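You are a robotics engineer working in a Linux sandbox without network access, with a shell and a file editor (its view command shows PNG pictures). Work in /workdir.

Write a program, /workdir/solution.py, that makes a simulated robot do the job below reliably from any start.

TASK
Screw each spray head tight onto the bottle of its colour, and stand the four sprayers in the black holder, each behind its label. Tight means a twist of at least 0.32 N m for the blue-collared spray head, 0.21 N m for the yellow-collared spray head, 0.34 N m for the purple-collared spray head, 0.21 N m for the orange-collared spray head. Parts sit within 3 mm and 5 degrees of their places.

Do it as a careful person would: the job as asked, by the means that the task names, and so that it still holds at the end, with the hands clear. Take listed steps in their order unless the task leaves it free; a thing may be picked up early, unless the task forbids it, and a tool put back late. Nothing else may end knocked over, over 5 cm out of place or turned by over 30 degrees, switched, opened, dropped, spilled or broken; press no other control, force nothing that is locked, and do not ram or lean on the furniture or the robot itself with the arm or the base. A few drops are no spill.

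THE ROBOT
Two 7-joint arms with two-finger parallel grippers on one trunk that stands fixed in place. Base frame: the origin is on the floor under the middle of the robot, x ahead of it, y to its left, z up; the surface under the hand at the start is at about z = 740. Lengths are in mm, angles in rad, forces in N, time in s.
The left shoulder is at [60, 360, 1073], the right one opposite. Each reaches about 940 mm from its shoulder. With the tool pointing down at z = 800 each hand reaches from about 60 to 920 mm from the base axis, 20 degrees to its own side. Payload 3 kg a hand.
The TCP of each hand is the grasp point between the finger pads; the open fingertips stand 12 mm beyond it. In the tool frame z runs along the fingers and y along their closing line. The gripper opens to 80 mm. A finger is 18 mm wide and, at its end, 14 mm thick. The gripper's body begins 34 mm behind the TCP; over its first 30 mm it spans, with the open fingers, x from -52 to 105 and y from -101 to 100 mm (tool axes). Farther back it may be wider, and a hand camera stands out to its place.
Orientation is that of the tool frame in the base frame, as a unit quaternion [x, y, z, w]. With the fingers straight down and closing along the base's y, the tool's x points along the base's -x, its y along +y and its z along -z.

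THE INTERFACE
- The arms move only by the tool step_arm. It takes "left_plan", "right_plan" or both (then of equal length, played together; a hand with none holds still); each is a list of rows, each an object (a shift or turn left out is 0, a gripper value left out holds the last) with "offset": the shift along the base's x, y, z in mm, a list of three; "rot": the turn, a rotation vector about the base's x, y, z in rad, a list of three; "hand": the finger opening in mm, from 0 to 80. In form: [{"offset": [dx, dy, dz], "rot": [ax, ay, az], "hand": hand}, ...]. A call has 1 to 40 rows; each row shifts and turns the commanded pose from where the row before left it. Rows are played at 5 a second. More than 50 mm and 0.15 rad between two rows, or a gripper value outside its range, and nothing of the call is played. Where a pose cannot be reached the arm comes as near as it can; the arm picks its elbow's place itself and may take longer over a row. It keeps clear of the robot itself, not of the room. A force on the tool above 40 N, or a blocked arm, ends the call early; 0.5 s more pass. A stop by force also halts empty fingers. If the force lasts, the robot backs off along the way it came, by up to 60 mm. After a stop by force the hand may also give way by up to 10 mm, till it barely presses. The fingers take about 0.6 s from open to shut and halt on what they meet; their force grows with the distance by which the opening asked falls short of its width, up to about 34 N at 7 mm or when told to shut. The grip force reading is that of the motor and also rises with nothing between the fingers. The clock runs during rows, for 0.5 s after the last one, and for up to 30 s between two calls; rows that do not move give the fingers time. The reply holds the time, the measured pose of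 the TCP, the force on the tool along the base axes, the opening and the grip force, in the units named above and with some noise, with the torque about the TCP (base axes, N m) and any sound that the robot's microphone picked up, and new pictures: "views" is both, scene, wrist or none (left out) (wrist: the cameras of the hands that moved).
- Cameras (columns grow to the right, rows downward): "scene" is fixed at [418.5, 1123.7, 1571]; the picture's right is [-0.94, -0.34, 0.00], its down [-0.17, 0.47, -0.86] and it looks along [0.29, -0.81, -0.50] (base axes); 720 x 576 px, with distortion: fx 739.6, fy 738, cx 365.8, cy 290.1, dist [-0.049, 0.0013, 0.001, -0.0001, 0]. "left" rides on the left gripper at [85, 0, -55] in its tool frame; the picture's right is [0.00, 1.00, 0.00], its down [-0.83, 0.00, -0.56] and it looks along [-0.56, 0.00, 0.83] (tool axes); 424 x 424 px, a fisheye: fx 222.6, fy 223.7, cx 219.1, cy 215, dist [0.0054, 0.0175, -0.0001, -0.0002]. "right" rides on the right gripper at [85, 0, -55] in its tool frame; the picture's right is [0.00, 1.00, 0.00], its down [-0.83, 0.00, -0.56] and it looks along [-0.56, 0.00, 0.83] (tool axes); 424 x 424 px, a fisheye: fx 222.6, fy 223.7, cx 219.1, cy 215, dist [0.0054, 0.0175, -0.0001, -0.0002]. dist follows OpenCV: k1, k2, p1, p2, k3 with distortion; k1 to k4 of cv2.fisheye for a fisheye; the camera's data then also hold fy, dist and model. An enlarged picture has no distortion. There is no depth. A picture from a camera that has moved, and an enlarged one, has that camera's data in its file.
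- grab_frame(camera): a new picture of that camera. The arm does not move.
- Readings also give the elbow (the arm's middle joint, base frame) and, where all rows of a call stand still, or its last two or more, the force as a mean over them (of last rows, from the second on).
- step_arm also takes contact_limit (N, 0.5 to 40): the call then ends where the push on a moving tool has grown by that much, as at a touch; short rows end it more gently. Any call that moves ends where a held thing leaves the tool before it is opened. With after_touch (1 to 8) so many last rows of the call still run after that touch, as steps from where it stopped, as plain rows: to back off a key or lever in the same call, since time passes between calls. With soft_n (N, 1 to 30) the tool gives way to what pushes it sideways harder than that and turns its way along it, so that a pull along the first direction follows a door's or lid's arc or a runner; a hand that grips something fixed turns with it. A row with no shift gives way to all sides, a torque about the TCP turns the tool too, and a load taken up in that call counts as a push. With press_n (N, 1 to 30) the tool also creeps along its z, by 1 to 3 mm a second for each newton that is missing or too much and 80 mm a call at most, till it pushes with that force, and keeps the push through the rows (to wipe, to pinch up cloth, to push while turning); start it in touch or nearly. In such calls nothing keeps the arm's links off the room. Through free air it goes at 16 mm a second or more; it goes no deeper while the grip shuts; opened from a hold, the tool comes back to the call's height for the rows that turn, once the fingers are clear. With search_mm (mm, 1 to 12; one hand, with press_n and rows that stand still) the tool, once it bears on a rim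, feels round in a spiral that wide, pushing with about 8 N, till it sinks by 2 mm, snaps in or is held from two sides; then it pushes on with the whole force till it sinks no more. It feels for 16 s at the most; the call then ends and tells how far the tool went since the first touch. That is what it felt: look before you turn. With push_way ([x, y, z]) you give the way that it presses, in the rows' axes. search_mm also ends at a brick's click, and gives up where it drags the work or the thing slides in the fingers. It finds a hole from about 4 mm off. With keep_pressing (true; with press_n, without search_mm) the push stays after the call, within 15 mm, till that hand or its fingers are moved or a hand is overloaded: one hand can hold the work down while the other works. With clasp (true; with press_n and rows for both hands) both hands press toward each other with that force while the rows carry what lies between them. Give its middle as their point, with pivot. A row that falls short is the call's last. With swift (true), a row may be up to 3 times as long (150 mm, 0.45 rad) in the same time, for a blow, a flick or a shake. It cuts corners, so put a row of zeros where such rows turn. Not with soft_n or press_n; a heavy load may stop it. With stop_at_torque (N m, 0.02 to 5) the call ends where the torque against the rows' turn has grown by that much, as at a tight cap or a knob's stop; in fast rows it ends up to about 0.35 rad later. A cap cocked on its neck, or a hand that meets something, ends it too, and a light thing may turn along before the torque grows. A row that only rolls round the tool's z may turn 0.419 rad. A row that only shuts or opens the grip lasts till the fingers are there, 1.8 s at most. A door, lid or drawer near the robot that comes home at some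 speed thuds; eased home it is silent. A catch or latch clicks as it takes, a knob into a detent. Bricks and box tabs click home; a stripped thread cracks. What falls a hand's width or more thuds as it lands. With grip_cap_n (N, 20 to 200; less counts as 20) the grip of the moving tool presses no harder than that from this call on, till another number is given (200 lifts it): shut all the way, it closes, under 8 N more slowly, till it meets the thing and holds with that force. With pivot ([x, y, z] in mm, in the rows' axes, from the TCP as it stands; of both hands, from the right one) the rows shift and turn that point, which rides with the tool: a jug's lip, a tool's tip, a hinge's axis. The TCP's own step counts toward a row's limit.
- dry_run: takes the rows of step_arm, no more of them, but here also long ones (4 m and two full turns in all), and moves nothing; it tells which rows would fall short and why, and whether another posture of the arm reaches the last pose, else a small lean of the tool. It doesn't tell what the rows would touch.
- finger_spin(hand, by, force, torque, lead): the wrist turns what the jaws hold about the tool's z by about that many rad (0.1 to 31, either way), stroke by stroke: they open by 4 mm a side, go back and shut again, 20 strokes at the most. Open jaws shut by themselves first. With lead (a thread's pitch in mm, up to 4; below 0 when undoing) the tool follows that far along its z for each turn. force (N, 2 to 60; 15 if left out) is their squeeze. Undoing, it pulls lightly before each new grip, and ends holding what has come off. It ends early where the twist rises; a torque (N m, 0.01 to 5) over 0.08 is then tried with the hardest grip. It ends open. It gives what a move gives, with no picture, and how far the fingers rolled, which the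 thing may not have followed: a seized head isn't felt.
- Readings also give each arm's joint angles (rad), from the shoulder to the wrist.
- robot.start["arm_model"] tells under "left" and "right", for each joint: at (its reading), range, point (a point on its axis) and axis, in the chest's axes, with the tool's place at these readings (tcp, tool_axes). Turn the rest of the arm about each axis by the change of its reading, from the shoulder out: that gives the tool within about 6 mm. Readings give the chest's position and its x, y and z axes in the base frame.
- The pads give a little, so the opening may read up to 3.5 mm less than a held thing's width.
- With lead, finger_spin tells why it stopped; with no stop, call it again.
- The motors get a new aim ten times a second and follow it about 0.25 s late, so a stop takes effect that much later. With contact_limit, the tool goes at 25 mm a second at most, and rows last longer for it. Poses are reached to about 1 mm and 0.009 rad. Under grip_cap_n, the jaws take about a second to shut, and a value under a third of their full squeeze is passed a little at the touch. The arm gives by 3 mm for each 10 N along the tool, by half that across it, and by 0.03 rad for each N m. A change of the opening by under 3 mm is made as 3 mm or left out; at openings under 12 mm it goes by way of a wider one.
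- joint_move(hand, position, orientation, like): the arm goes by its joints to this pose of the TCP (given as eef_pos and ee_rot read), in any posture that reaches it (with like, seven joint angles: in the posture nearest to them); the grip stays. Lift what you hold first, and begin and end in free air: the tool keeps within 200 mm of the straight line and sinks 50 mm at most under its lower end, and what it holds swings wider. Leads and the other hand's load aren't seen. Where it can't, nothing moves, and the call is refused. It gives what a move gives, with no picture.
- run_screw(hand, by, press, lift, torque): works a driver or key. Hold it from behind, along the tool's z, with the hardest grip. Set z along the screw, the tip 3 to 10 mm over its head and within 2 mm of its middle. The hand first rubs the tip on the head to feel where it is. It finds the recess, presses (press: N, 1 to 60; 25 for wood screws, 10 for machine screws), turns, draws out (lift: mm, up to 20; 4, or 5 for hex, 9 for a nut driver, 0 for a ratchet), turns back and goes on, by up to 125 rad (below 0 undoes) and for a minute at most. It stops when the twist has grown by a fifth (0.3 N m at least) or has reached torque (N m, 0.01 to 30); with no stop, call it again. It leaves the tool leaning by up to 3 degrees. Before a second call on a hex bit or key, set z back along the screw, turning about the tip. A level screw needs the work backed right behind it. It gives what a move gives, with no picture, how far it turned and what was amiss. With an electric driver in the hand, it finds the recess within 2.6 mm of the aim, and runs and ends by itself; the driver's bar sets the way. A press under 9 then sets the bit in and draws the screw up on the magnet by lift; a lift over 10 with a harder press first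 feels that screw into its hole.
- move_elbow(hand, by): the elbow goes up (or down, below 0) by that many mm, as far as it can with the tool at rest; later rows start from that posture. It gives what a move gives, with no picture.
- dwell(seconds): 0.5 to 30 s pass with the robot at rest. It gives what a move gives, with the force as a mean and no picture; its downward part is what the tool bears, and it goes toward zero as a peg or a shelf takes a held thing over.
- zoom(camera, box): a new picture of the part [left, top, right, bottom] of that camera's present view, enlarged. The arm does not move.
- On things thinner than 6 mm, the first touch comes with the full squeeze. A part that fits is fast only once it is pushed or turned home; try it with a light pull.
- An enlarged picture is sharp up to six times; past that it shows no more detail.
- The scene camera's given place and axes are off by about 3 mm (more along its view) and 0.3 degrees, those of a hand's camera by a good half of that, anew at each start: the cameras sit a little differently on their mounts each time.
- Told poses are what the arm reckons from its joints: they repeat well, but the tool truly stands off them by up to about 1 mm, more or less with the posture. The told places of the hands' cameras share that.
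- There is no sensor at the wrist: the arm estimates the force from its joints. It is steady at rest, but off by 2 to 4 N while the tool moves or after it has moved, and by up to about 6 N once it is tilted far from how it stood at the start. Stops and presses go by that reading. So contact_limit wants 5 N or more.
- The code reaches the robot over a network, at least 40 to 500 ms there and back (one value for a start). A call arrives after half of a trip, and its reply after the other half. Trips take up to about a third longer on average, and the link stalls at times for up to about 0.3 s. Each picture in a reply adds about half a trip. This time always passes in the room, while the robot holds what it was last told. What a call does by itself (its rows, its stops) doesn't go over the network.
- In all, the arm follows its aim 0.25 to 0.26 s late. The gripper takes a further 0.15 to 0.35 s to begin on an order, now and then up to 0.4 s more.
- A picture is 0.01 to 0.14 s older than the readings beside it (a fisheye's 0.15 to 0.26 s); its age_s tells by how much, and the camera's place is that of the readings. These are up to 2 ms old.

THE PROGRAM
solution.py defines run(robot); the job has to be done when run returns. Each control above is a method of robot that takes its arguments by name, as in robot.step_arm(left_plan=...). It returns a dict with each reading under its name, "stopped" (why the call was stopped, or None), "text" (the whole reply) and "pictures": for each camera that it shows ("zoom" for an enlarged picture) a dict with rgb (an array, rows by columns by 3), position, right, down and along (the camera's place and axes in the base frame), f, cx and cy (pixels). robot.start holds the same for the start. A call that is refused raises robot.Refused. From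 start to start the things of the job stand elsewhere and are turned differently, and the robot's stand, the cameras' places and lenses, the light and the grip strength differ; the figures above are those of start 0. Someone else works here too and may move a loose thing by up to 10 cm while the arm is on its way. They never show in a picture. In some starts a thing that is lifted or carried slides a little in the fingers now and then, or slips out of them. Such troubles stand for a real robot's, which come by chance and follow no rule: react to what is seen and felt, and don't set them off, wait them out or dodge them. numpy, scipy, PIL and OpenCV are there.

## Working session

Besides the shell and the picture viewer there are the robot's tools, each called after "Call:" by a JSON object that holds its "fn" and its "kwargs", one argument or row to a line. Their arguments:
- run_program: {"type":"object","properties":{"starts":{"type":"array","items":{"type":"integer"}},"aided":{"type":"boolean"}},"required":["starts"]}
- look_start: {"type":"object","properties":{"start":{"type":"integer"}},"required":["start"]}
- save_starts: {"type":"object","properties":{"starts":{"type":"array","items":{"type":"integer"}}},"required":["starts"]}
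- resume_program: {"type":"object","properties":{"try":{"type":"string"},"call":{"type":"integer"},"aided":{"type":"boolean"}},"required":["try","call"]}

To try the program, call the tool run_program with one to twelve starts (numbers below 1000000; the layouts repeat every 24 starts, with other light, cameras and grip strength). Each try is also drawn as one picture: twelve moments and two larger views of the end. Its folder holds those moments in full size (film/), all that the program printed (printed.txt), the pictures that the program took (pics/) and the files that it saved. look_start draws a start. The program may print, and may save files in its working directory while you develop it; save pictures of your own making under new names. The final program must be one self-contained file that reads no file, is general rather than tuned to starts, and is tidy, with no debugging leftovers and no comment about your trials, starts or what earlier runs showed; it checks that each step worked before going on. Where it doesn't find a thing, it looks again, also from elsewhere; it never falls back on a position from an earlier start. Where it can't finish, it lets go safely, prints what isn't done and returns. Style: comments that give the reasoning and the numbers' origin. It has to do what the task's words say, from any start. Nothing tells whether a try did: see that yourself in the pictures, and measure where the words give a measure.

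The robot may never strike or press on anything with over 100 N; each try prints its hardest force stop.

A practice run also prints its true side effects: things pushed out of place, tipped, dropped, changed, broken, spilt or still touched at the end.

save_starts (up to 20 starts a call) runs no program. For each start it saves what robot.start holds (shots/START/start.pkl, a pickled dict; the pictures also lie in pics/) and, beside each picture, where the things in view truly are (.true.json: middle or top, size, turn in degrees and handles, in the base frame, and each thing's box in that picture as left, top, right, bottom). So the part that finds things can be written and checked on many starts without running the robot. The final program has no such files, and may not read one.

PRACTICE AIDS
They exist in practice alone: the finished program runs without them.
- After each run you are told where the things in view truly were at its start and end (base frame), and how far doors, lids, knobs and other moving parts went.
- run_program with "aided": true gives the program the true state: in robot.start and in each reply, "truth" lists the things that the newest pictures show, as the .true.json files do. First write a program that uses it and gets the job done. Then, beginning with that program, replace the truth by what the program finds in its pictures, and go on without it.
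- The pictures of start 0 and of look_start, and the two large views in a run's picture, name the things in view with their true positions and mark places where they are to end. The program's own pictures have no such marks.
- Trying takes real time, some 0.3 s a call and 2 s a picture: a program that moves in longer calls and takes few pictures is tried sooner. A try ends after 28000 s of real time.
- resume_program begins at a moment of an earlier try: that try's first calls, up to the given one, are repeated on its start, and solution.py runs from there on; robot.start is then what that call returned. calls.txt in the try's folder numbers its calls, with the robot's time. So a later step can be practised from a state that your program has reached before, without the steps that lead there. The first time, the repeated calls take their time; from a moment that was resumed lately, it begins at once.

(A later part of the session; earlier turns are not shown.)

View /workdir/runs/038_start128/film.png

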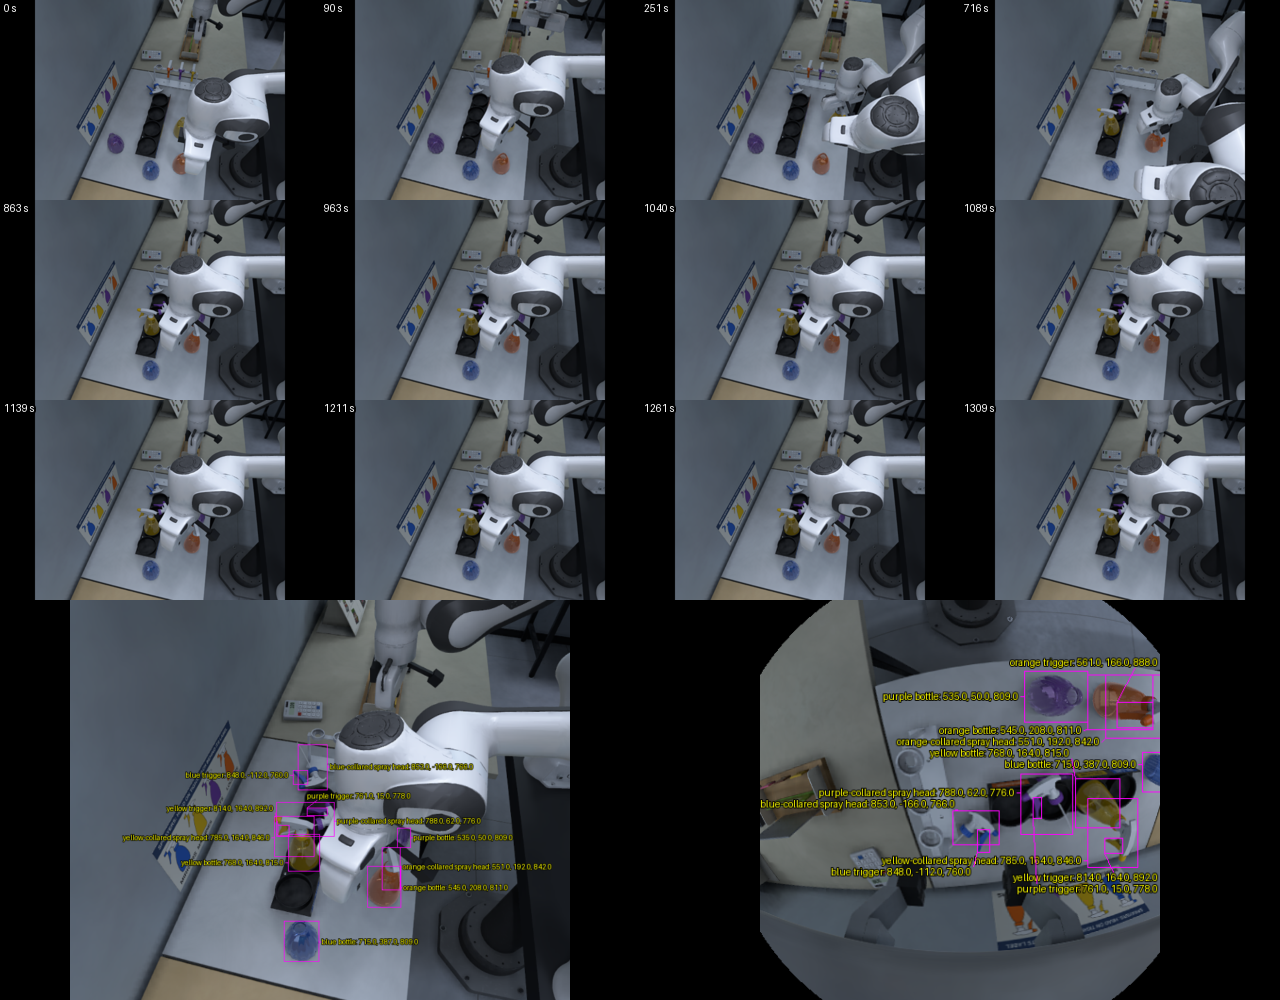

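```bash
cd /workdir && cp solution.py /tmp/final_038.py && rm -rf /tmp/src_038 && cp -r src /tmp/src_038 && cat src/60_job.py
```

```text
# ---------------------------------------------------------------------------------------------
# Picking up and setting down
# ---------------------------------------------------------------------------------------------

STANDOFF = 60.0  # mm back from a grasp: clear of the thing, and with all of it in the picture
HOVER = 12.0  # mm over the table at which things are carried
OVER_CUPS = 42.0  # mm over the cups' floor; the holder rises 30 above it
DRAW = 140.0  # mm by which a head is raised: the tube is 117 long, and a ring 10 deep
LEAST_ROOM = 2.5  # mm; things are located to about 1, and the arm misses by as much

Plan = namedtuple("Plan", "hand grasp goal")


def room_for(hand, pose, opening, obstacles):
    """The least gap of an open hand on its way in to a pose."""
    room = AMPLE
    for back in (0, 15, 35, STANDOFF):
        room = min(room, obstacles.gap(apply(pose @ shift(z=-back), hand_skin(hand, opening))))
        if room < 0:
            break
    return room


def cramping(room, enough):
    """How much it counts against a plan that it leaves less than enough room."""
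    return 0.25 * np.log(max(enough / room, 1)) if room > LEAST_ROOM else np.inf


class Handler:
    """Chooses holds, and takes, carries and sets down single things."""

    def __init__(self, cell):
        self.cell, self.hands = cell, cell.hands
        self.origins = {}  # for each hand, the pose from which it took its load

    def options(self, hand, thing, starts, grasps, goals, rise, obstacles):
        """The plans that are within a hand's reach, each with its merit and its posture at the goal."""
        arm, itself = self.hands.arms[hand], Obstacles([Thing(thing.name, thing.parts, np.eye(4))])
        rooms = [(grasp, min(room_for(hand, pose @ grasp.pose, grasp.opening, obstacles) for pose in starts))
                 for grasp in grasps if (starts[0] @ grasp.pose)[2, 2] < 0.2]  # none from below
        rooms = [(grasp, room) for grasp, room in rooms
                 if room > LEAST_ROOM and room_for(hand, grasp.pose, grasp.opening, itself) > 0.5]
        goals = list(goals) if rooms else []
        if not goals:
            return
        poses = np.array([*starts, *goals])[:, None] @ np.array([grasp.pose for grasp, _ in rooms])
        joints, slack = arm.solve([poses, poses @ shift(z=-STANDOFF), shift(z=rise) @ poses])
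        joints = joints.reshape(3, *poses.shape[:2], 7)[0]
        slack = slack.reshape(3, *poses.shape[:2]).min(0)
        slack, at_goal = np.minimum(slack[:len(starts)].min(0), slack[len(starts):]), joints[len(starts):]
        for g, (grasp, room) in enumerate(rooms):
            arm_room = obstacles.gap(arm.forearm(joints[0, g]), FOREARM_RADIUS)
            for k in np.flatnonzero((slack[:, g] > 0.12) & (arm_room > LEAST_ROOM)):
                # Slack counts up to 0.6 rad and the hand's room up to 15 mm; much twisting counts against.
                merit = (min(slack[k, g], 0.6) - cramping(room, 15) - cramping(arm_room, 30)
                         - grasp.penalty - 0.02 * abs(at_goal[k, g] - joints[0, g]).sum())
                yield merit, Plan(hand, grasp, goals[k]), at_goal[k, g]

    def choose(self, thing, grasps, goals, hands=HANDS, rise=OVER_CUPS, start=None):
        """The easiest plan for taking a thing to one of the goals and this far above it, or None."""
        starts = [thing.pose, *self.cell.righting(thing)] if start is None else [start]
        obstacles = self.cell.obstacles(thing)
        options = [option for hand, goals in zip(hands, itertools.tee(goals))
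                   for option in self.options(hand, thing, starts, grasps, goals, rise, obstacles)]
        best, best_merit = None, -np.inf
        # The room at the goal takes long to work out, and can only lower a merit.
        for merit, plan, joints in sorted(options, key=lambda option: -option[0]):
            if merit <= best_merit:
                break
            hand, grasp, goal = plan
            there, *above = (room_for(hand, shift(z=z) @ goal @ grasp.pose, grasp.opening, obstacles)
                             for z in (0, 70, 140))
            around = min(*above, obstacles.gap(self.hands.arms[hand].forearm(joints), FOREARM_RADIUS))
            merit -= cramping(there, 10) + cramping(around, 30)
            if merit > best_merit:
                best, best_merit = plan, merit
        return best

    def measure(self, hand, things, ball=None, cameras=None):
        """Look closely at things, and put their poses right as this hand reckons them."""
        middle, radius = ball or things[0].ball()
        before = [thing.pose for thing in things]
        views = []
        # If the usual cameras do not do, the others join in.
        cameras = cameras or HANDS
        for group in (cameras, [camera for camera in (*HANDS, "scene") if camera not in cameras]):
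            views += self.cell.close_ups(group, middle, radius + 15)
            for view in views:
                # Each arm stands up to 1 mm off its told pose; the working one is the reference.
                view.doubt = {hand: 0.3, OTHER[hand]: 2.0}.get(view.camera, view.doubt)
            if self.cell.match(things, views, 15) > MATCHED:
                if self.hands.load(hand) in things:
                    self.hands.attach(hand, self.hands.load(hand))
                return
            for thing, pose in zip(things, before):
                thing.pose = pose
        raise Trouble(f"the {' or the '.join(thing.name for thing in things)} is not where it was")

    def close_in(self, hand, thing, grasp):
        """Go to a thing, look whether it is still there, and shut the jaws on it."""
        hands = self.hands
        if abs(hands.opening(hand) - grasp.opening) > 2:
            hands.grip(hand, grasp.opening)
        planned = thing.pose @ grasp.pose
        self.cell.travel(hand, planned @ shift(z=-STANDOFF))
        self.measure(hand, [thing], cameras=[hand, "scene"] if isinstance(thing, Head) else [hand])
        # The way in was found clear only for the place where the thing was thought to be.
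        shifted = apart(planned, thing.pose @ grasp.pose) > 10
        if shifted and not self.choose(thing, [grasp], [thing.pose], [hand]):
            raise Trouble(f"the {hand} hand has no room where the {thing.name} is now")
        hands.move(hand, thing.pose @ grasp.pose @ shift(z=-35))
        hands.move(hand, thing.pose @ grasp.pose, step=5, within=0.7, contact_limit=TOUCH)
        hands.grip(hand, 0)
        # The pads give, so that the opening reads up to 3.5 mm short, and a bottle's side slopes.
        if not max(1, 0.85 * grasp.width - 3.5) < hands.opening(hand) < 1.05 * grasp.width + 2.5:
            raise Trouble(f"the {hand} hand missed the {thing.name}")

    def take(self, hand, thing, grasp):
        self.close_in(hand, thing, grasp)
        self.hands.attach(hand, thing)
        self.origins[hand] = thing.pose

    def lift(self, hand, height):
        self.hands.move(hand, shift(z=height) @ self.hands.pose(hand), step=12, within=2)

    def lift_out(self, hand):
        """Raise what was just taken; a lying head is left to travel, which can wriggle it out."""
        hands, thing = self.hands, self.hands.load(hand)
        for pose in self.cell.righting(thing):
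            hands.move(hand, hands.holding_at(hand, pose), step=8, within=2, contact_limit=2 * TOUCH)
            self.origins[hand] = pose
        if not isinstance(thing, Head):
            self.lift(hand, HOVER if on_its_foot(thing) else 60)
        elif upright(thing):
            self.lift(hand, DRAW)
        else:
            self.measure(hand, [thing], cameras=[hand])

    def release(self, hand, opening):
        """Open the jaws and draw the hand back, as far as the rack, the holder and its reach allow."""
        hands = self.hands
        tool, fixtures = hands.pose(hand), self.cell.obstacles(*self.cell.loose)
        for _ in range(int(STANDOFF / 10)):
            back = tool @ shift(z=-10)
            if fixtures.gap(apply(back, hand_skin(hand, opening))) > 0 and hands.arms[hand].reaches(back):
                tool = back
        hands.loads.pop(hand, None)
        hands.grip(hand, opening)
        hands.follow(hand, [[tool]], 20)

    def let_go(self, hand):
        """Free a hand. Its load is left on what is just under it, or else where it came from."""
        hands, thing = self.hands, self.hands.load(hand)
        if thing and clearance(thing) > 20 and length(place(thing.pose - self.origins[hand])) > 20:
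            rise = DRAW if place(self.origins[hand])[2] > TABLE + 100 else HOVER
            self.cell.travel(hand, hands.holding_at(hand, shift(z=rise) @ self.origins[hand]))
        if thing and clearance(thing) > 1.5:
            hands.lower(hand, clearance(thing) + 2)
        self.release(hand, min(80, round(hands.opening(hand)) + 10))

    def set_down(self, hand, goal, opening):
        """Carry a hand's load to a pose on the table and leave it there."""
        hands, thing = self.hands, self.hands.load(hand)
        self.cell.travel(hand, hands.holding_at(hand, shift(z=HOVER) @ goal))
        self.measure(hand, [thing], cameras=[hand])
        hands.move(hand, hands.holding_at(hand, shift(z=5) @ goal), step=5)
        hands.lower(hand, 12)
        self.release(hand, opening)
        self.measure(hand, [thing], cameras=[hand])

    def transfer(self, thing, hand, grasp, goal):
        self.cell.stand_by(OTHER[hand], place(thing.pose), place(goal))
        self.take(hand, thing, grasp)
        self.lift_out(hand)
        self.set_down(hand, goal, grasp.opening)


# ---------------------------------------------------------------------------------------------
# The job
# ---------------------------------------------------------------------------------------------

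# Places for the two cameras and what they aim at, in the holder's frame. The first pair covers
# the bench; the others look in behind whatever hides something from it.
LOOKOUTS = [{"left": ((-240, 250, 430), (-30, 160, 0)), "right": ((-240, -220, 430), (-50, -250, 60))},
            {"left": ((-130, 330, 400), (-100, 80, 0)), "right": ((-150, -420, 420), (-80, -200, 0))},
            {"left": ((-380, 120, 380), (-80, 40, 0)), "right": ((-380, -330, 380), (-80, -200, 0))}]
PRESS = 20.0  # N; pressed down so hard, a bottle stands still against the thread's friction
IN_CUP = 10.0  # mm from a cup's middle; a bottle has up to 6 of play there
CENTRED = (1.8, 2.0, 2.3, 2.6)  # mm, for one setting after another; the task allows 3
MOST_FAILURES = 24  # six for each colour
MOST_VAIN_LOOKS = 5  # rounds in which no colour can even be begun


class Job:
    """The steps for one colour, and the order in which the colours are taken."""

    def __init__(self, robot):
        self.cell = Cell(robot)
        self.hands, self.handler = self.cell.hands, Handler(self.cell)
        self.bottles = {colour: Bottle(colour) for colour in COLOURS}
        self.heads = {colour: Head(colour) for colour in COLOURS}
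        self.sprayers = {}
        self.cell.loose += [*self.bottles.values(), *self.heads.values()]
        self.uncalibrated = set(HANDS)

    # Looking over the bench

    def find_holder(self):
        cell = self.cell
        for x, y in ((None, None), (480, -60), (420, -250), (560, 60)):
            for hand, side in (("left", 270), ("right", -270)) if x else ():
                cell.travel(hand, shift(x, y + side, TABLE + 390) @ DOWN)
            cell.balance()
            cell.find_holder(cell.overview())
            if cell.labels:
                return
        raise Trouble("the holder and its labels are not to be seen")

    def look_out(self, lookout):
        """Take both cameras up to their places; the lower one first, unless the other is in its way."""
        cell = self.cell
        lower, upper = sorted(HANDS, key=lambda hand: place(self.hands.pose(hand))[2])
        with suppress(NoWay):
            cell.watch(lower, *apply(cell.holder.pose, lookout[lower]))
        for hand in (upper, lower):
            cell.watch(hand, *apply(cell.holder.pose, lookout[hand]))
            if hand in self.uncalibrated and self.hands.opening(hand) > 79.5 and cell.calibrate(hand):
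                self.uncalibrated.remove(hand)

    def survey(self, things, first=0):
        """Confirm where things are, and search for those that are not there, from this lookout on."""
        cell = self.cell
        if not cell.labels:
            self.find_holder()
        missing = [thing for thing in things if not self.hands.hand_on(thing)]
        for lookout in LOOKOUTS[first:] + LOOKOUTS[:first]:
            self.look_out(lookout)
            views = cell.overview()
            if not self.sprayers:
                cell.match([cell.holder], views)
            for thing in missing:
                if thing.pose is not None and not cell.confirm(thing, views):
                    thing.pose = None
            # What is found in one round may explain why another thing shows only in part.
            missing, count = [thing for thing in missing if thing.pose is None], np.inf
            while len(missing) < count:
                missing, count = [thing for thing in missing if not cell.find(thing, views)], len(missing)
                if cell.rack.pose is None:
                    cell.find_rack()
            if not missing:
                break

    # A place to work

    def waist_grasp(self, thing, spot, least=LEAST_ROOM):
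        """How the left hand can hold a bottle on this spot with least mm to spare, or None.

        The grasp is given in base axes, from the bottle's foot.
        """
        foot = shift(*spot[:2], TABLE)
        if self.hands.arms["right"].solve([foot @ shift(z=z) @ DOWN for z in (180, 340)])[1].min() < 0.2:
            return None
        moving = thing, *map(self.hands.load, HANDS)
        axis = apply(foot, [(0, 0, z) for z in (30, 90, 150)])
        if Obstacles(self.cell.known(*moving)).gap(axis, 70) < least:  # the nozzle sweeps a circle of 65 mm
            return None
        # The hand comes from the left, behind the nozzle, and 22 degrees down, which keeps the camera
        # below it off the table. It needs a long run in to get under the right hand.
        averted = turn(z=-90 * DEG)
        pose = foot @ averted
        grasps = [Grasp(shift(z=WAIST) @ turn(z=side * DEG) @ tilted(68) @ shift(z=-1), 59, 80,
                        abs(side + 5) / 300) for side in range(-30, 11, 10)]
        obstacles = self.cell.obstacles(*moving)
        grasps = [grasp for grasp in grasps
                  if all(room_for("left", pose @ grasp.pose @ shift(z=-back), 80, obstacles) > least
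                         for back in (0, 80))]
        plan = self.handler.choose(thing, grasps, [pose], ["left"], start=pose)
        return plan and plan.grasp._replace(pose=averted @ plan.grasp.pose)

    def crowding(self, point):
        """By how many mm a point is within the room that an arm needs round a lying head."""
< truncated lines 284-412 >
...screw
            hands.attach(hand, sprayer)
        elif hand:
            self.handler.release(hand, 42)

    # Screwing

    def roll_left(self):
        """How far the right wrist can still turn clockwise, with 0.2 rad to spare."""
        return self.hands.arms["right"].high[6] - self.hands.joints("right")[6] - 0.2

    def regrip(self, sprayer):
        """Take hold of the head the way round that leaves the wrist the longest stroke."""
        if self.hands.load("right"):
            self.handler.release("right", 40)
        grasps = shroud_grasps(sprayer.collar)
        joints, slack = self.hands.arms["right"].solve([sprayer.pose @ grasp.pose for grasp in grasps])
        self.handler.take("right", sprayer, grasps[np.where(slack > 0.15, joints[:, 6], 9).argmin()])

    def turning_rows(self, sprayer, angle):
        """Rows that turn the right hand clockwise about the bottle's axis."""
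        axis, tool = apply(sprayer.pose, (0, 0, sprayer.collar)), self.hands.pose("right")
        angles = np.linspace(0, angle, int(angle / ROW_TURN) + 2)[1:]
        return self.hands.rows("right", [turn_about(axis, -part) @ tool for part in angles])

    def run_down(self, sprayer, angle):
        """Turn the head by this much, pressing the bottle onto the table to keep it still."""
        turned = 0.0
        while angle - turned > 0.02:
            if not self.hands.load("right") or self.roll_left() < min(1.0, angle - turned):
                self.regrip(sprayer)
            stroke = min(self.roll_left(), angle - turned)
            standing = sprayer.pose @ turn(z=-stroke)
            # The still rows let the push build up before the turn begins.
            stopped = self.hands.play("right", [{}] * 4 + self.turning_rows(sprayer, stroke), press_n=PRESS)
            if stopped:
                raise Trouble(stopped)
            turned += stroke
            sprayer.seat(min(SEATED, sprayer.height - sprayer.collar
                             + (SEATED - SLIPPED_ON) * stroke / (2 * np.pi)))
            sprayer.pose = standing
            self.handler.release("right", 40)

    def twist(self):
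        """The twist between the hands in N m, but for an offset; each arm's estimate is rough."""
        state = self.hands.state
        return (state["right_ft_torque"][2] - state["left_ft_torque"][2]) / 2

    def tighten(self, sprayer, limit):
        """With both hands holding, turn in small steps until the twist is ample; False if never."""
        hands = self.hands
        slack_twist, width, ample = self.twist(), hands.opening("right"), 0
        for _ in range(int(limit / (3 * DEG))):
            prised = hands.opening("right") > width + 0.5
            stopped = hands.play("right", self.turning_rows(sprayer, 3 * DEG) + [{}, {}])
            if stopped:
                raise Trouble(stopped)
            # The readings wander by 0.15 N m, so a second sign is awaited: the flat head prises the
            # jaws open once the twist exceeds their squeeze times the pads' width, about 0.55 N m.
            twist = self.twist() - slack_twist
            ample = ample + 1 if twist > TIGHT[sprayer.colour] + 0.15 else 0
            if ample >= 2 and (prised or twist > 1) or ample >= 10:
                return True
        return False

    def screw(self, sprayer):
        """Run the head down and tighten it.

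        The trigger would strike a hand that held the bottle all the way round, so the left hand
        holds on only while the nozzle points away from it, give or take 60 degrees.
        """
        cell, handler = self.cell, self.handler
        # The thread is about one turn long; once it is home, the bottle just turns along.
        least = 400 * DEG if sprayer.height - sprayer.collar < SEATED else 0.0
        for _ in range(4):
            waist = self.waist_grasp(sprayer, place(sprayer.pose))
            if not waist:
                raise Trouble(f"the left hand has no room at the {sprayer.name}")
            away = np.arctan2(waist.pose[1, 2], waist.pose[0, 2])
            cell.stand_by("left", place(sprayer.pose))
            self.run_down(sprayer, least + (heading(sprayer.pose) - least - away - 60 * DEG) % (2 * np.pi))
            self.regrip(sprayer)
            waist = waist._replace(pose=turn(z=-heading(sprayer.pose)) @ waist.pose)
            handler.close_in("left", sprayer, waist)
            sprayer.tight = self.tighten(sprayer, min(120 * DEG, self.roll_left()))
            handler.release("right", 40)
            handler.release("left", 80)
            if sprayer.tight:
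                return
            least = 0.0
        raise Trouble(f"the head of the {sprayer.name} does not come tight")

    # Into the holder

    def off_centre(self, sprayer):
        """How far a sprayer's foot is from the middle of its cup's floor; inf if it leans."""
        if sprayer.pose is None or lean(sprayer.pose) > 3 * DEG:
            return np.inf
        return length(place(sprayer.pose) - place(self.cell.cup(sprayer.colour)))

    def measure_at_holder(self, hand, sprayer):
        self.handler.measure(hand, [sprayer, self.cell.holder], (apply(sprayer.pose, (0, 0, 70)), 115))

    def still_centred(self, sprayer):
        """A last close look, in case a sprayer has been nudged since it was set down."""
        self.measure_at_holder("left", sprayer)
        return self.off_centre(sprayer) < CENTRED[2]

    def plan_shelving(self, sprayer):
        """How to take a sprayer to its cup, or None; best with the nozzle pointing from the label."""
        cup = self.cell.cup(sprayer.colour)
        neighbours = Obstacles(self.cell.known(sprayer, self.cell.holder))
        if self.off_centre(sprayer) < IN_CUP:
            choices = [[heading(sprayer.pose) - heading(cup)]]
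        else:
            choices = [np.arange(-limit, limit + 1, 15) * DEG for limit in (0, 30, 180)]
        for angles in choices:
            goals = [cup @ turn(z=angle) for angle in angles]
            goals = [goal for goal in goals if neighbours.gap(apply(goal, sprayer.skin())) > 3]
            plan = self.handler.choose(sprayer, sprayer.grasps(), goals)
            if plan:
                return plan
        return None

    def shelve(self, sprayer):
        """Stand a sprayer in its cup, or set it anew if it is in there already."""
        hands, handler, cell = self.hands, self.handler, self.cell
        plan = self.plan_shelving(sprayer)
        if not plan:
            self.stand_for_work(sprayer)
            plan = self.plan_shelving(sprayer)
        if not plan:
            raise Trouble(f"no hand can take the {sprayer.name} to its cup")
        hand, grasp, goal = plan
        facing = inverse(cell.cup(sprayer.colour)) @ goal

        def over_floor(height, x=0.0):
            return cell.cup(sprayer.colour) @ shift(x, 0, height) @ facing

        cell.stand_by(OTHER[hand], place(sprayer.pose), place(goal))
        handler.take(hand, sprayer, grasp)
        if self.off_centre(sprayer) >= IN_CUP:
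            handler.lift_out(hand)
            # It stays low, where a fall would not topple it, until it is just before its label.
            before = over_floor(HOVER - CUP_FLOOR, LABEL_X - 58)  # its radius is 41 mm
            if upright(sprayer) and Obstacles(cell.known(sprayer)).gap(apply(before, sprayer.skin())) > 12:
                cell.travel(hand, hands.holding_at(hand, before))
                self.measure_at_holder(hand, sprayer)
            cell.travel(hand, hands.holding_at(hand, over_floor(OVER_CUPS)))
            self.measure_at_holder(hand, sprayer)
            hands.move(hand, hands.holding_at(hand, over_floor(OVER_CUPS - 10)), step=10, within=1)
        hands.move(hand, hands.holding_at(hand, over_floor(4)), step=5, contact_limit=TOUCH)
        self.measure_at_holder(hand, sprayer)
        # The arm misses by up to 1 mm and 0.009 rad, over 2 mm at the foot, but its readings show that.
        allowance = np.zeros(2)
        for _ in range(5):
            hands.move(hand, hands.holding_at(hand, shift(*-allowance) @ over_floor(3)), step=5, within=0.5)
            hands.lower(hand, 10)
            miss = place(sprayer.pose - over_floor(0))[:2]
            if length(miss) < 0.8:
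                break
            allowance += miss / 2
        handler.release(hand, grasp.opening)
        self.measure_at_holder(hand, sprayer)

    # The whole

    def make(self, colour):
        """Take one colour on from wherever it has got to."""
        if colour not in self.sprayers:
            self.mount(colour)
        elif not self.sprayers[colour].tight:
            self.stand_for_work(self.sprayers[colour])
        if not self.sprayers[colour].tight:
            self.screw(self.sprayers[colour])
        self.clear_corner(self.cell.cup(colour))
        for allowed in CENTRED:
            self.shelve(self.sprayers[colour])
            if self.off_centre(self.sprayers[colour]) < allowed:
                return
        raise Trouble(f"the {colour} sprayer does not stand in the middle of its cup")

    def things_of(self, colour):
        if colour in self.sprayers:
            return [self.sprayers[colour]]
        return [self.bottles[colour], self.heads[colour]]

    def in_order(self, undone, failures):
        """Work in hand goes first, then lying heads, cups that wall nothing in, and near bottles."""
        def rank(colour):
            head, cup = self.heads[colour], self.cell.cup(colour)
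            others = [place(inverse(cup) @ thing.pose) for thing in self.cell.known(self.bottles[colour])
                      if isinstance(thing, Bottle)]
            return (not self.hands.hand_on(head), failures[colour] // 3,
                    colour not in self.sprayers, head not in self.lying_heads(),
                    self.crowding(place(cup)) > 215 or any(x > 60 and abs(y) < 70 for x, y, _ in others),
                    length(place(self.things_of(colour)[0].pose) - self.free_spots()[0]))

        return sorted((colour for colour in undone
                       if all(thing.pose is not None for thing in self.things_of(colour))), key=rank)

    def plan_beginning(self, colour):
        """The transfers after which a bottle stands ready and its head can be got at, or None."""
        head, bottle = self.heads[colour], self.bottles[colour]
        if colour in self.sprayers or head.threads(bottle.mouth()):
            return []
        for plan in self.standings(bottle):
            with supposing(bottle, plan.goal if plan else bottle.pose):
                if self.hands.hand_on(head) or self.plan_fetching(head, bottle) or self.plan_freeing(head):
                    return [(bottle, plan)] if plan else []
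        return None

    def plan_making_way(self, colour, thing):
        """Like plan_beginning, but with another bottle set aside first."""
        with supposing(thing, None):
            if self.plan_beginning(colour) is None:
                return None
        others = self.cell.obstacles()
        spots = apply(self.cell.holder.pose,
                      [(x, y, 0) for x in range(-240, 130, 40) for y in range(280, -200, -40)])
        # Far from the place of work, with a finger's room round the bottle and a nozzle's round its top.
        spots = [spot for spot in sorted(spots, key=lambda spot: -length(spot - self.free_spots()[0]))
                 if others.gap(spot + lathed([(20, 60), (180, 65)]).skin(8)) > 0]
        for plan in filter(None, (self.plan_standing(thing, spot) for spot in spots[:18:3])):
            with supposing(thing, plan.goal):
                transfers = self.plan_beginning(colour)
            if transfers is not None:
                return [(thing, plan), *transfers]
        return None

    def plan_next(self, colours):
        """The first of the colours on which work can begin, and the transfers that come before."""
        for colour in colours:
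            transfers = self.plan_beginning(colour)
            if transfers is not None:
                return colour, transfers
        for colour in colours:
            for thing in self.cell.known(self.bottles[colour])[::-1]:
                transfers = isinstance(thing, (Bottle, Sprayer)) and self.plan_making_way(colour, thing)
                if transfers:
                    return colour, transfers
        raise Trouble("none of the remaining things is found and within reach")

    def back_off(self, for_good=False):
        """After a mishap: free the hands without dropping anything. An upright head is kept for later."""
        for hand in HANDS[::-1]:
            load = self.hands.load(hand)
            if isinstance(load, Head) and upright(load):
                # With the collar 285 mm up, the tube's tip is over the bottles' mouths.
                self.handler.lift(hand, max(0, TABLE + 285 - place(load.pose)[2]))
                if not for_good:
                    continue
            if load or place(self.hands.pose(hand))[2] < TABLE + 220:  # a sprayer is under 200 mm tall
                self.handler.let_go(hand)

    def run(self):
        """Look, do the next colour, and so on, until all stand in their cups or trying again is no use."""
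        undone, failures, doubtful = list(COLOURS), Counter(), []
        # The last two come from a picture to which nothing can be fitted.
        setbacks = Trouble, self.cell.robot.Refused, np.linalg.LinAlgError, cv2.error
        while failures.total() < MOST_FAILURES and failures[None] < MOST_VAIN_LOOKS:
            colour = None
            try:
                self.back_off()
                self.survey(self.cell.loose)
                if doubtful:  # the same view may mislead in the same way each time
                    self.survey(doubtful, 1 + failures.total() % 2)
                undone = [colour for colour in COLOURS
                        if colour in undone or self.off_centre(self.sprayers[colour]) > IN_CUP]
                if not undone:
                    undone = [colour for colour in COLOURS if not self.still_centred(self.sprayers[colour])]
                    failures.update(undone)
                if not undone:
                    return
                colour, transfers = self.plan_next(self.in_order(undone, failures))
                for thing, plan in transfers:
                    self.handler.transfer(thing, *plan)
                self.make(colour)
                undone.remove(colour)
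                doubtful = []
            except setbacks as trouble:
                print(f"Looking again: {trouble}")
                failures[colour] += 1
                doubtful = [thing for other in undone for thing in self.things_of(other)
                            if colour is None or other == colour and failures[colour] > 1]
        with suppress(*setbacks):
            self.back_off(for_good=True)
            self.look_out(LOOKOUTS[0])
        for colour in undone:
            print(f"Not done: the {colour} sprayer")


def run(robot):
    Job(robot).run()
```

```bash
cd /workdir && sed -n 280,416p src/60_job.py
```

```text
        return plan and plan.grasp._replace(pose=averted @ plan.grasp.pose)

    def crowding(self, point):
        """By how many mm a point is within the room that an arm needs round a lying head."""
        return sum(max(0, 400 - length(place(head.pose) - point)) for head in self.lying_heads())

    def lying_heads(self):
        return [thing for thing in self.cell.known()
                if isinstance(thing, Head) and not upright(thing) and not self.cell.righting(thing)]

    def free_spots(self):
        """Spots on the bench in front of the holder, those between the two arms first."""
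        spots = itertools.product((-175, -205, -235), range(-210, 211, 30))
        return [apply(self.cell.holder.pose, (x, y, 0))
                for x, y in sorted(spots, key=lambda spot: 2 * abs(spot[0] + 175) + abs(spot[1] + 90))]

    def plan_standing(self, thing, spot):
        """How to stand a bottle on a spot, or None."""
        goals = [shift(*spot[:2], TABLE) @ turn(z=angle * DEG) for angle in range(0, 360, 30)]
        return self.handler.choose(thing, thing.grasps(), goals)

    def standings(self, thing):
        """A few ways to stand a bottle where both hands can work on it; () is to leave it be."""
        for least in (15, 7):  # it wanders by a few mm while its head is run down
            if on_its_foot(thing) and self.waist_grasp(thing, place(thing.pose), least):
                yield ()
            spots = (spot for spot in sorted(self.free_spots(), key=self.crowding)
                     if self.waist_grasp(thing, spot, least))
            yield from filter(None, (self.plan_standing(thing, spot) for spot in itertools.islice(spots, 2)))

    def stand_for_work(self, thing):
        plan = next(self.standings(thing), None)
        if plan is None:
            raise Trouble(f"the {thing.name} cannot be brought to a place for work")
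        if plan:
            self.handler.transfer(thing, *plan)

    # Putting a head on

    def plan_freeing(self, head):
        """How to lay a head that lies in a corner out in the open, or None."""
        rest = min(Head.rests[1:], key=lambda pose: abs(pose[2, 1] - head.pose[2, 1]))
        others, skin = Obstacles(self.cell.known(head)), head.skin()
        goals = (shift(*spot[:2]) @ turn(z=angle * DEG) @ rest
                 for spot in self.free_spots() for angle in range(0, 360, 45))
        goals = (goal for goal in goals if others.gap(apply(goal, skin)) > 25
                 and others.gap(place(goal)[None] + (0, 0, 90), 105) > 5
                 and self.handler.choose(head, head.grasps(), [goal], start=goal))
        return self.handler.choose(head, head.makeshift_grasps(), itertools.islice(goals, 12))

    def plan_fetching(self, head, bottle):
        """How to take a head to a seat on the bottle, or None; best with the hand that will screw."""
        seats = bottle.seats()
        return (self.handler.choose(head, head.grasps(), seats, ["right"], rise=DRAW)
                or self.handler.choose(head, head.grasps(), seats, ["left"], rise=DRAW))

    def fetch(self, head, bottle):
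        """Get a head into a hand in such a way that it can be put on the bottle."""
        plan = self.plan_fetching(head, bottle)
        freeing = None if plan else self.plan_freeing(head)
        if freeing:
            self.handler.transfer(head, *freeing)
            plan = self.plan_fetching(head, bottle)
        if not plan:
            raise Trouble(f"the {head.name} cannot be got hold of")
        hand, grasp, _ = plan
        self.cell.stand_by(OTHER[hand], place(head.pose), place(bottle.pose))
        self.handler.take(hand, head, grasp)
        self.handler.lift_out(hand)

    def clear_corner(self, cup):
        """Fetch out any cornered head that a sprayer in this cup would wall in."""
        for head in self.lying_heads():
            # 185 mm are half a hand's width, a nozzle's reach and some play.
            if (length(place(head.pose) - place(cup)) < 185
                    and not self.handler.choose(head, head.grasps(), [head.pose])):
                plan = self.plan_freeing(head)
                if plan:
                    self.handler.transfer(head, *plan)

    def best_seat(self, hand, bottle):
        """The seat on the bottle to which a hand can most easily bring the head that it holds."""
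        arm, obstacles = self.hands.arms[hand], self.cell.obstacles(self.hands.load(hand))
        seats = bottle.seats()
        tools = np.array([self.hands.holding_at(hand, seat) for seat in seats])
        joints, slack = arm.solve([tools, shift(z=DRAW) @ tools, tools @ shift(z=-STANDOFF)])
        room = [min(room_for(hand, tool, 42, obstacles), obstacles.gap(arm.forearm(posture), FOREARM_RADIUS))
                for tool, posture in zip(tools, joints)]
        # Some room is a must and more is welcome. With the jaws closing along y, this hand's camera
        # looks square to the other hand's.
        merit = (np.minimum(slack.reshape(3, -1).min(0), 0.4) + np.minimum(room, 3) / 4
                 + np.minimum(room, 12) / 50 + 0.25 * abs(tools[:, 1, 1]))
        return seats[merit.argmax()]

    def feed(self, hand, head, bottle):
        """Feed the tube of the head in a hand into the bottle, and drop its collar over the neck."""
        hands, handler, cell = self.hands, self.handler, self.cell
        facing = turn(z=heading(self.best_seat(hand, bottle)))

        def over_mouth(height, x=0.0, y=0.0):
            return hands.holding_at(hand, shift(*bottle.mouth()) @ facing @ shift(x, y, height))

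        bend, _, tip = -np.array(TUBE[-1])
        cell.stand_by(OTHER[hand], place(bottle.pose))
        cell.travel(hand, over_mouth(tip + 25, bend))
        handler.measure(hand, [head, bottle], (apply(bottle.pose, (0, 0, 200)), 140))
        hands.move(hand, over_mouth(tip + 8, bend), within=1)
        hands.move(hand, over_mouth(tip - 25, bend), step=5, contact_limit=TOUCH)
        hands.move(hand, over_mouth(8), step=5, contact_limit=TOUCH)
        # The collar has under 1 mm of play, about what the arm misses by, and sliding it on the rim
        # would drag the light bottle along. So it hops, on a spiral round where the neck is seen.
        for hop in range(16):
            handler.measure(hand, [head, bottle], (apply(bottle.pose, (0, 0, 140)), 65))
            # Turning by the golden angle, 2.4 rad, spreads the hops evenly.
            x, y = 0.4 * max(hop - 1, 0) ** 0.5 * np.array([np.cos(2.4 * hop), np.sin(2.4 * hop)])
            hands.move(hand, over_mouth(2.5, x, y), step=5, within=0.35)
            hands.lower(hand, 15)
            if head.sits_on(bottle):
                return
        raise Trouble(f"the {head.name} does not go onto the neck")

    def mount(self, colour):
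        """Put a head on its bottle; from then on the two are one thing."""
        hands, cell, head, bottle = self.hands, self.cell, self.heads[colour], self.bottles[colour]
        if not hands.hand_on(head) and not head.sits_on(bottle):
            self.fetch(head, bottle)
        hand = hands.hand_on(head)
        if hand:
            self.feed(hand, head, bottle)
        pose = shift(*place(bottle.pose)) @ turn(z=heading(head.pose))
        sprayer = self.sprayers[colour] = Sprayer(colour, pose)
        cell.loose = [sprayer] + [thing for thing in cell.loose if thing not in (head, bottle)]
        if hand == "right" and hands.pose(hand)[2, 2] < -0.995:  # pointing down, it can go on to screw
            hands.attach(hand, sprayer)
        elif hand:
            self.handler.release(hand, 42)
```

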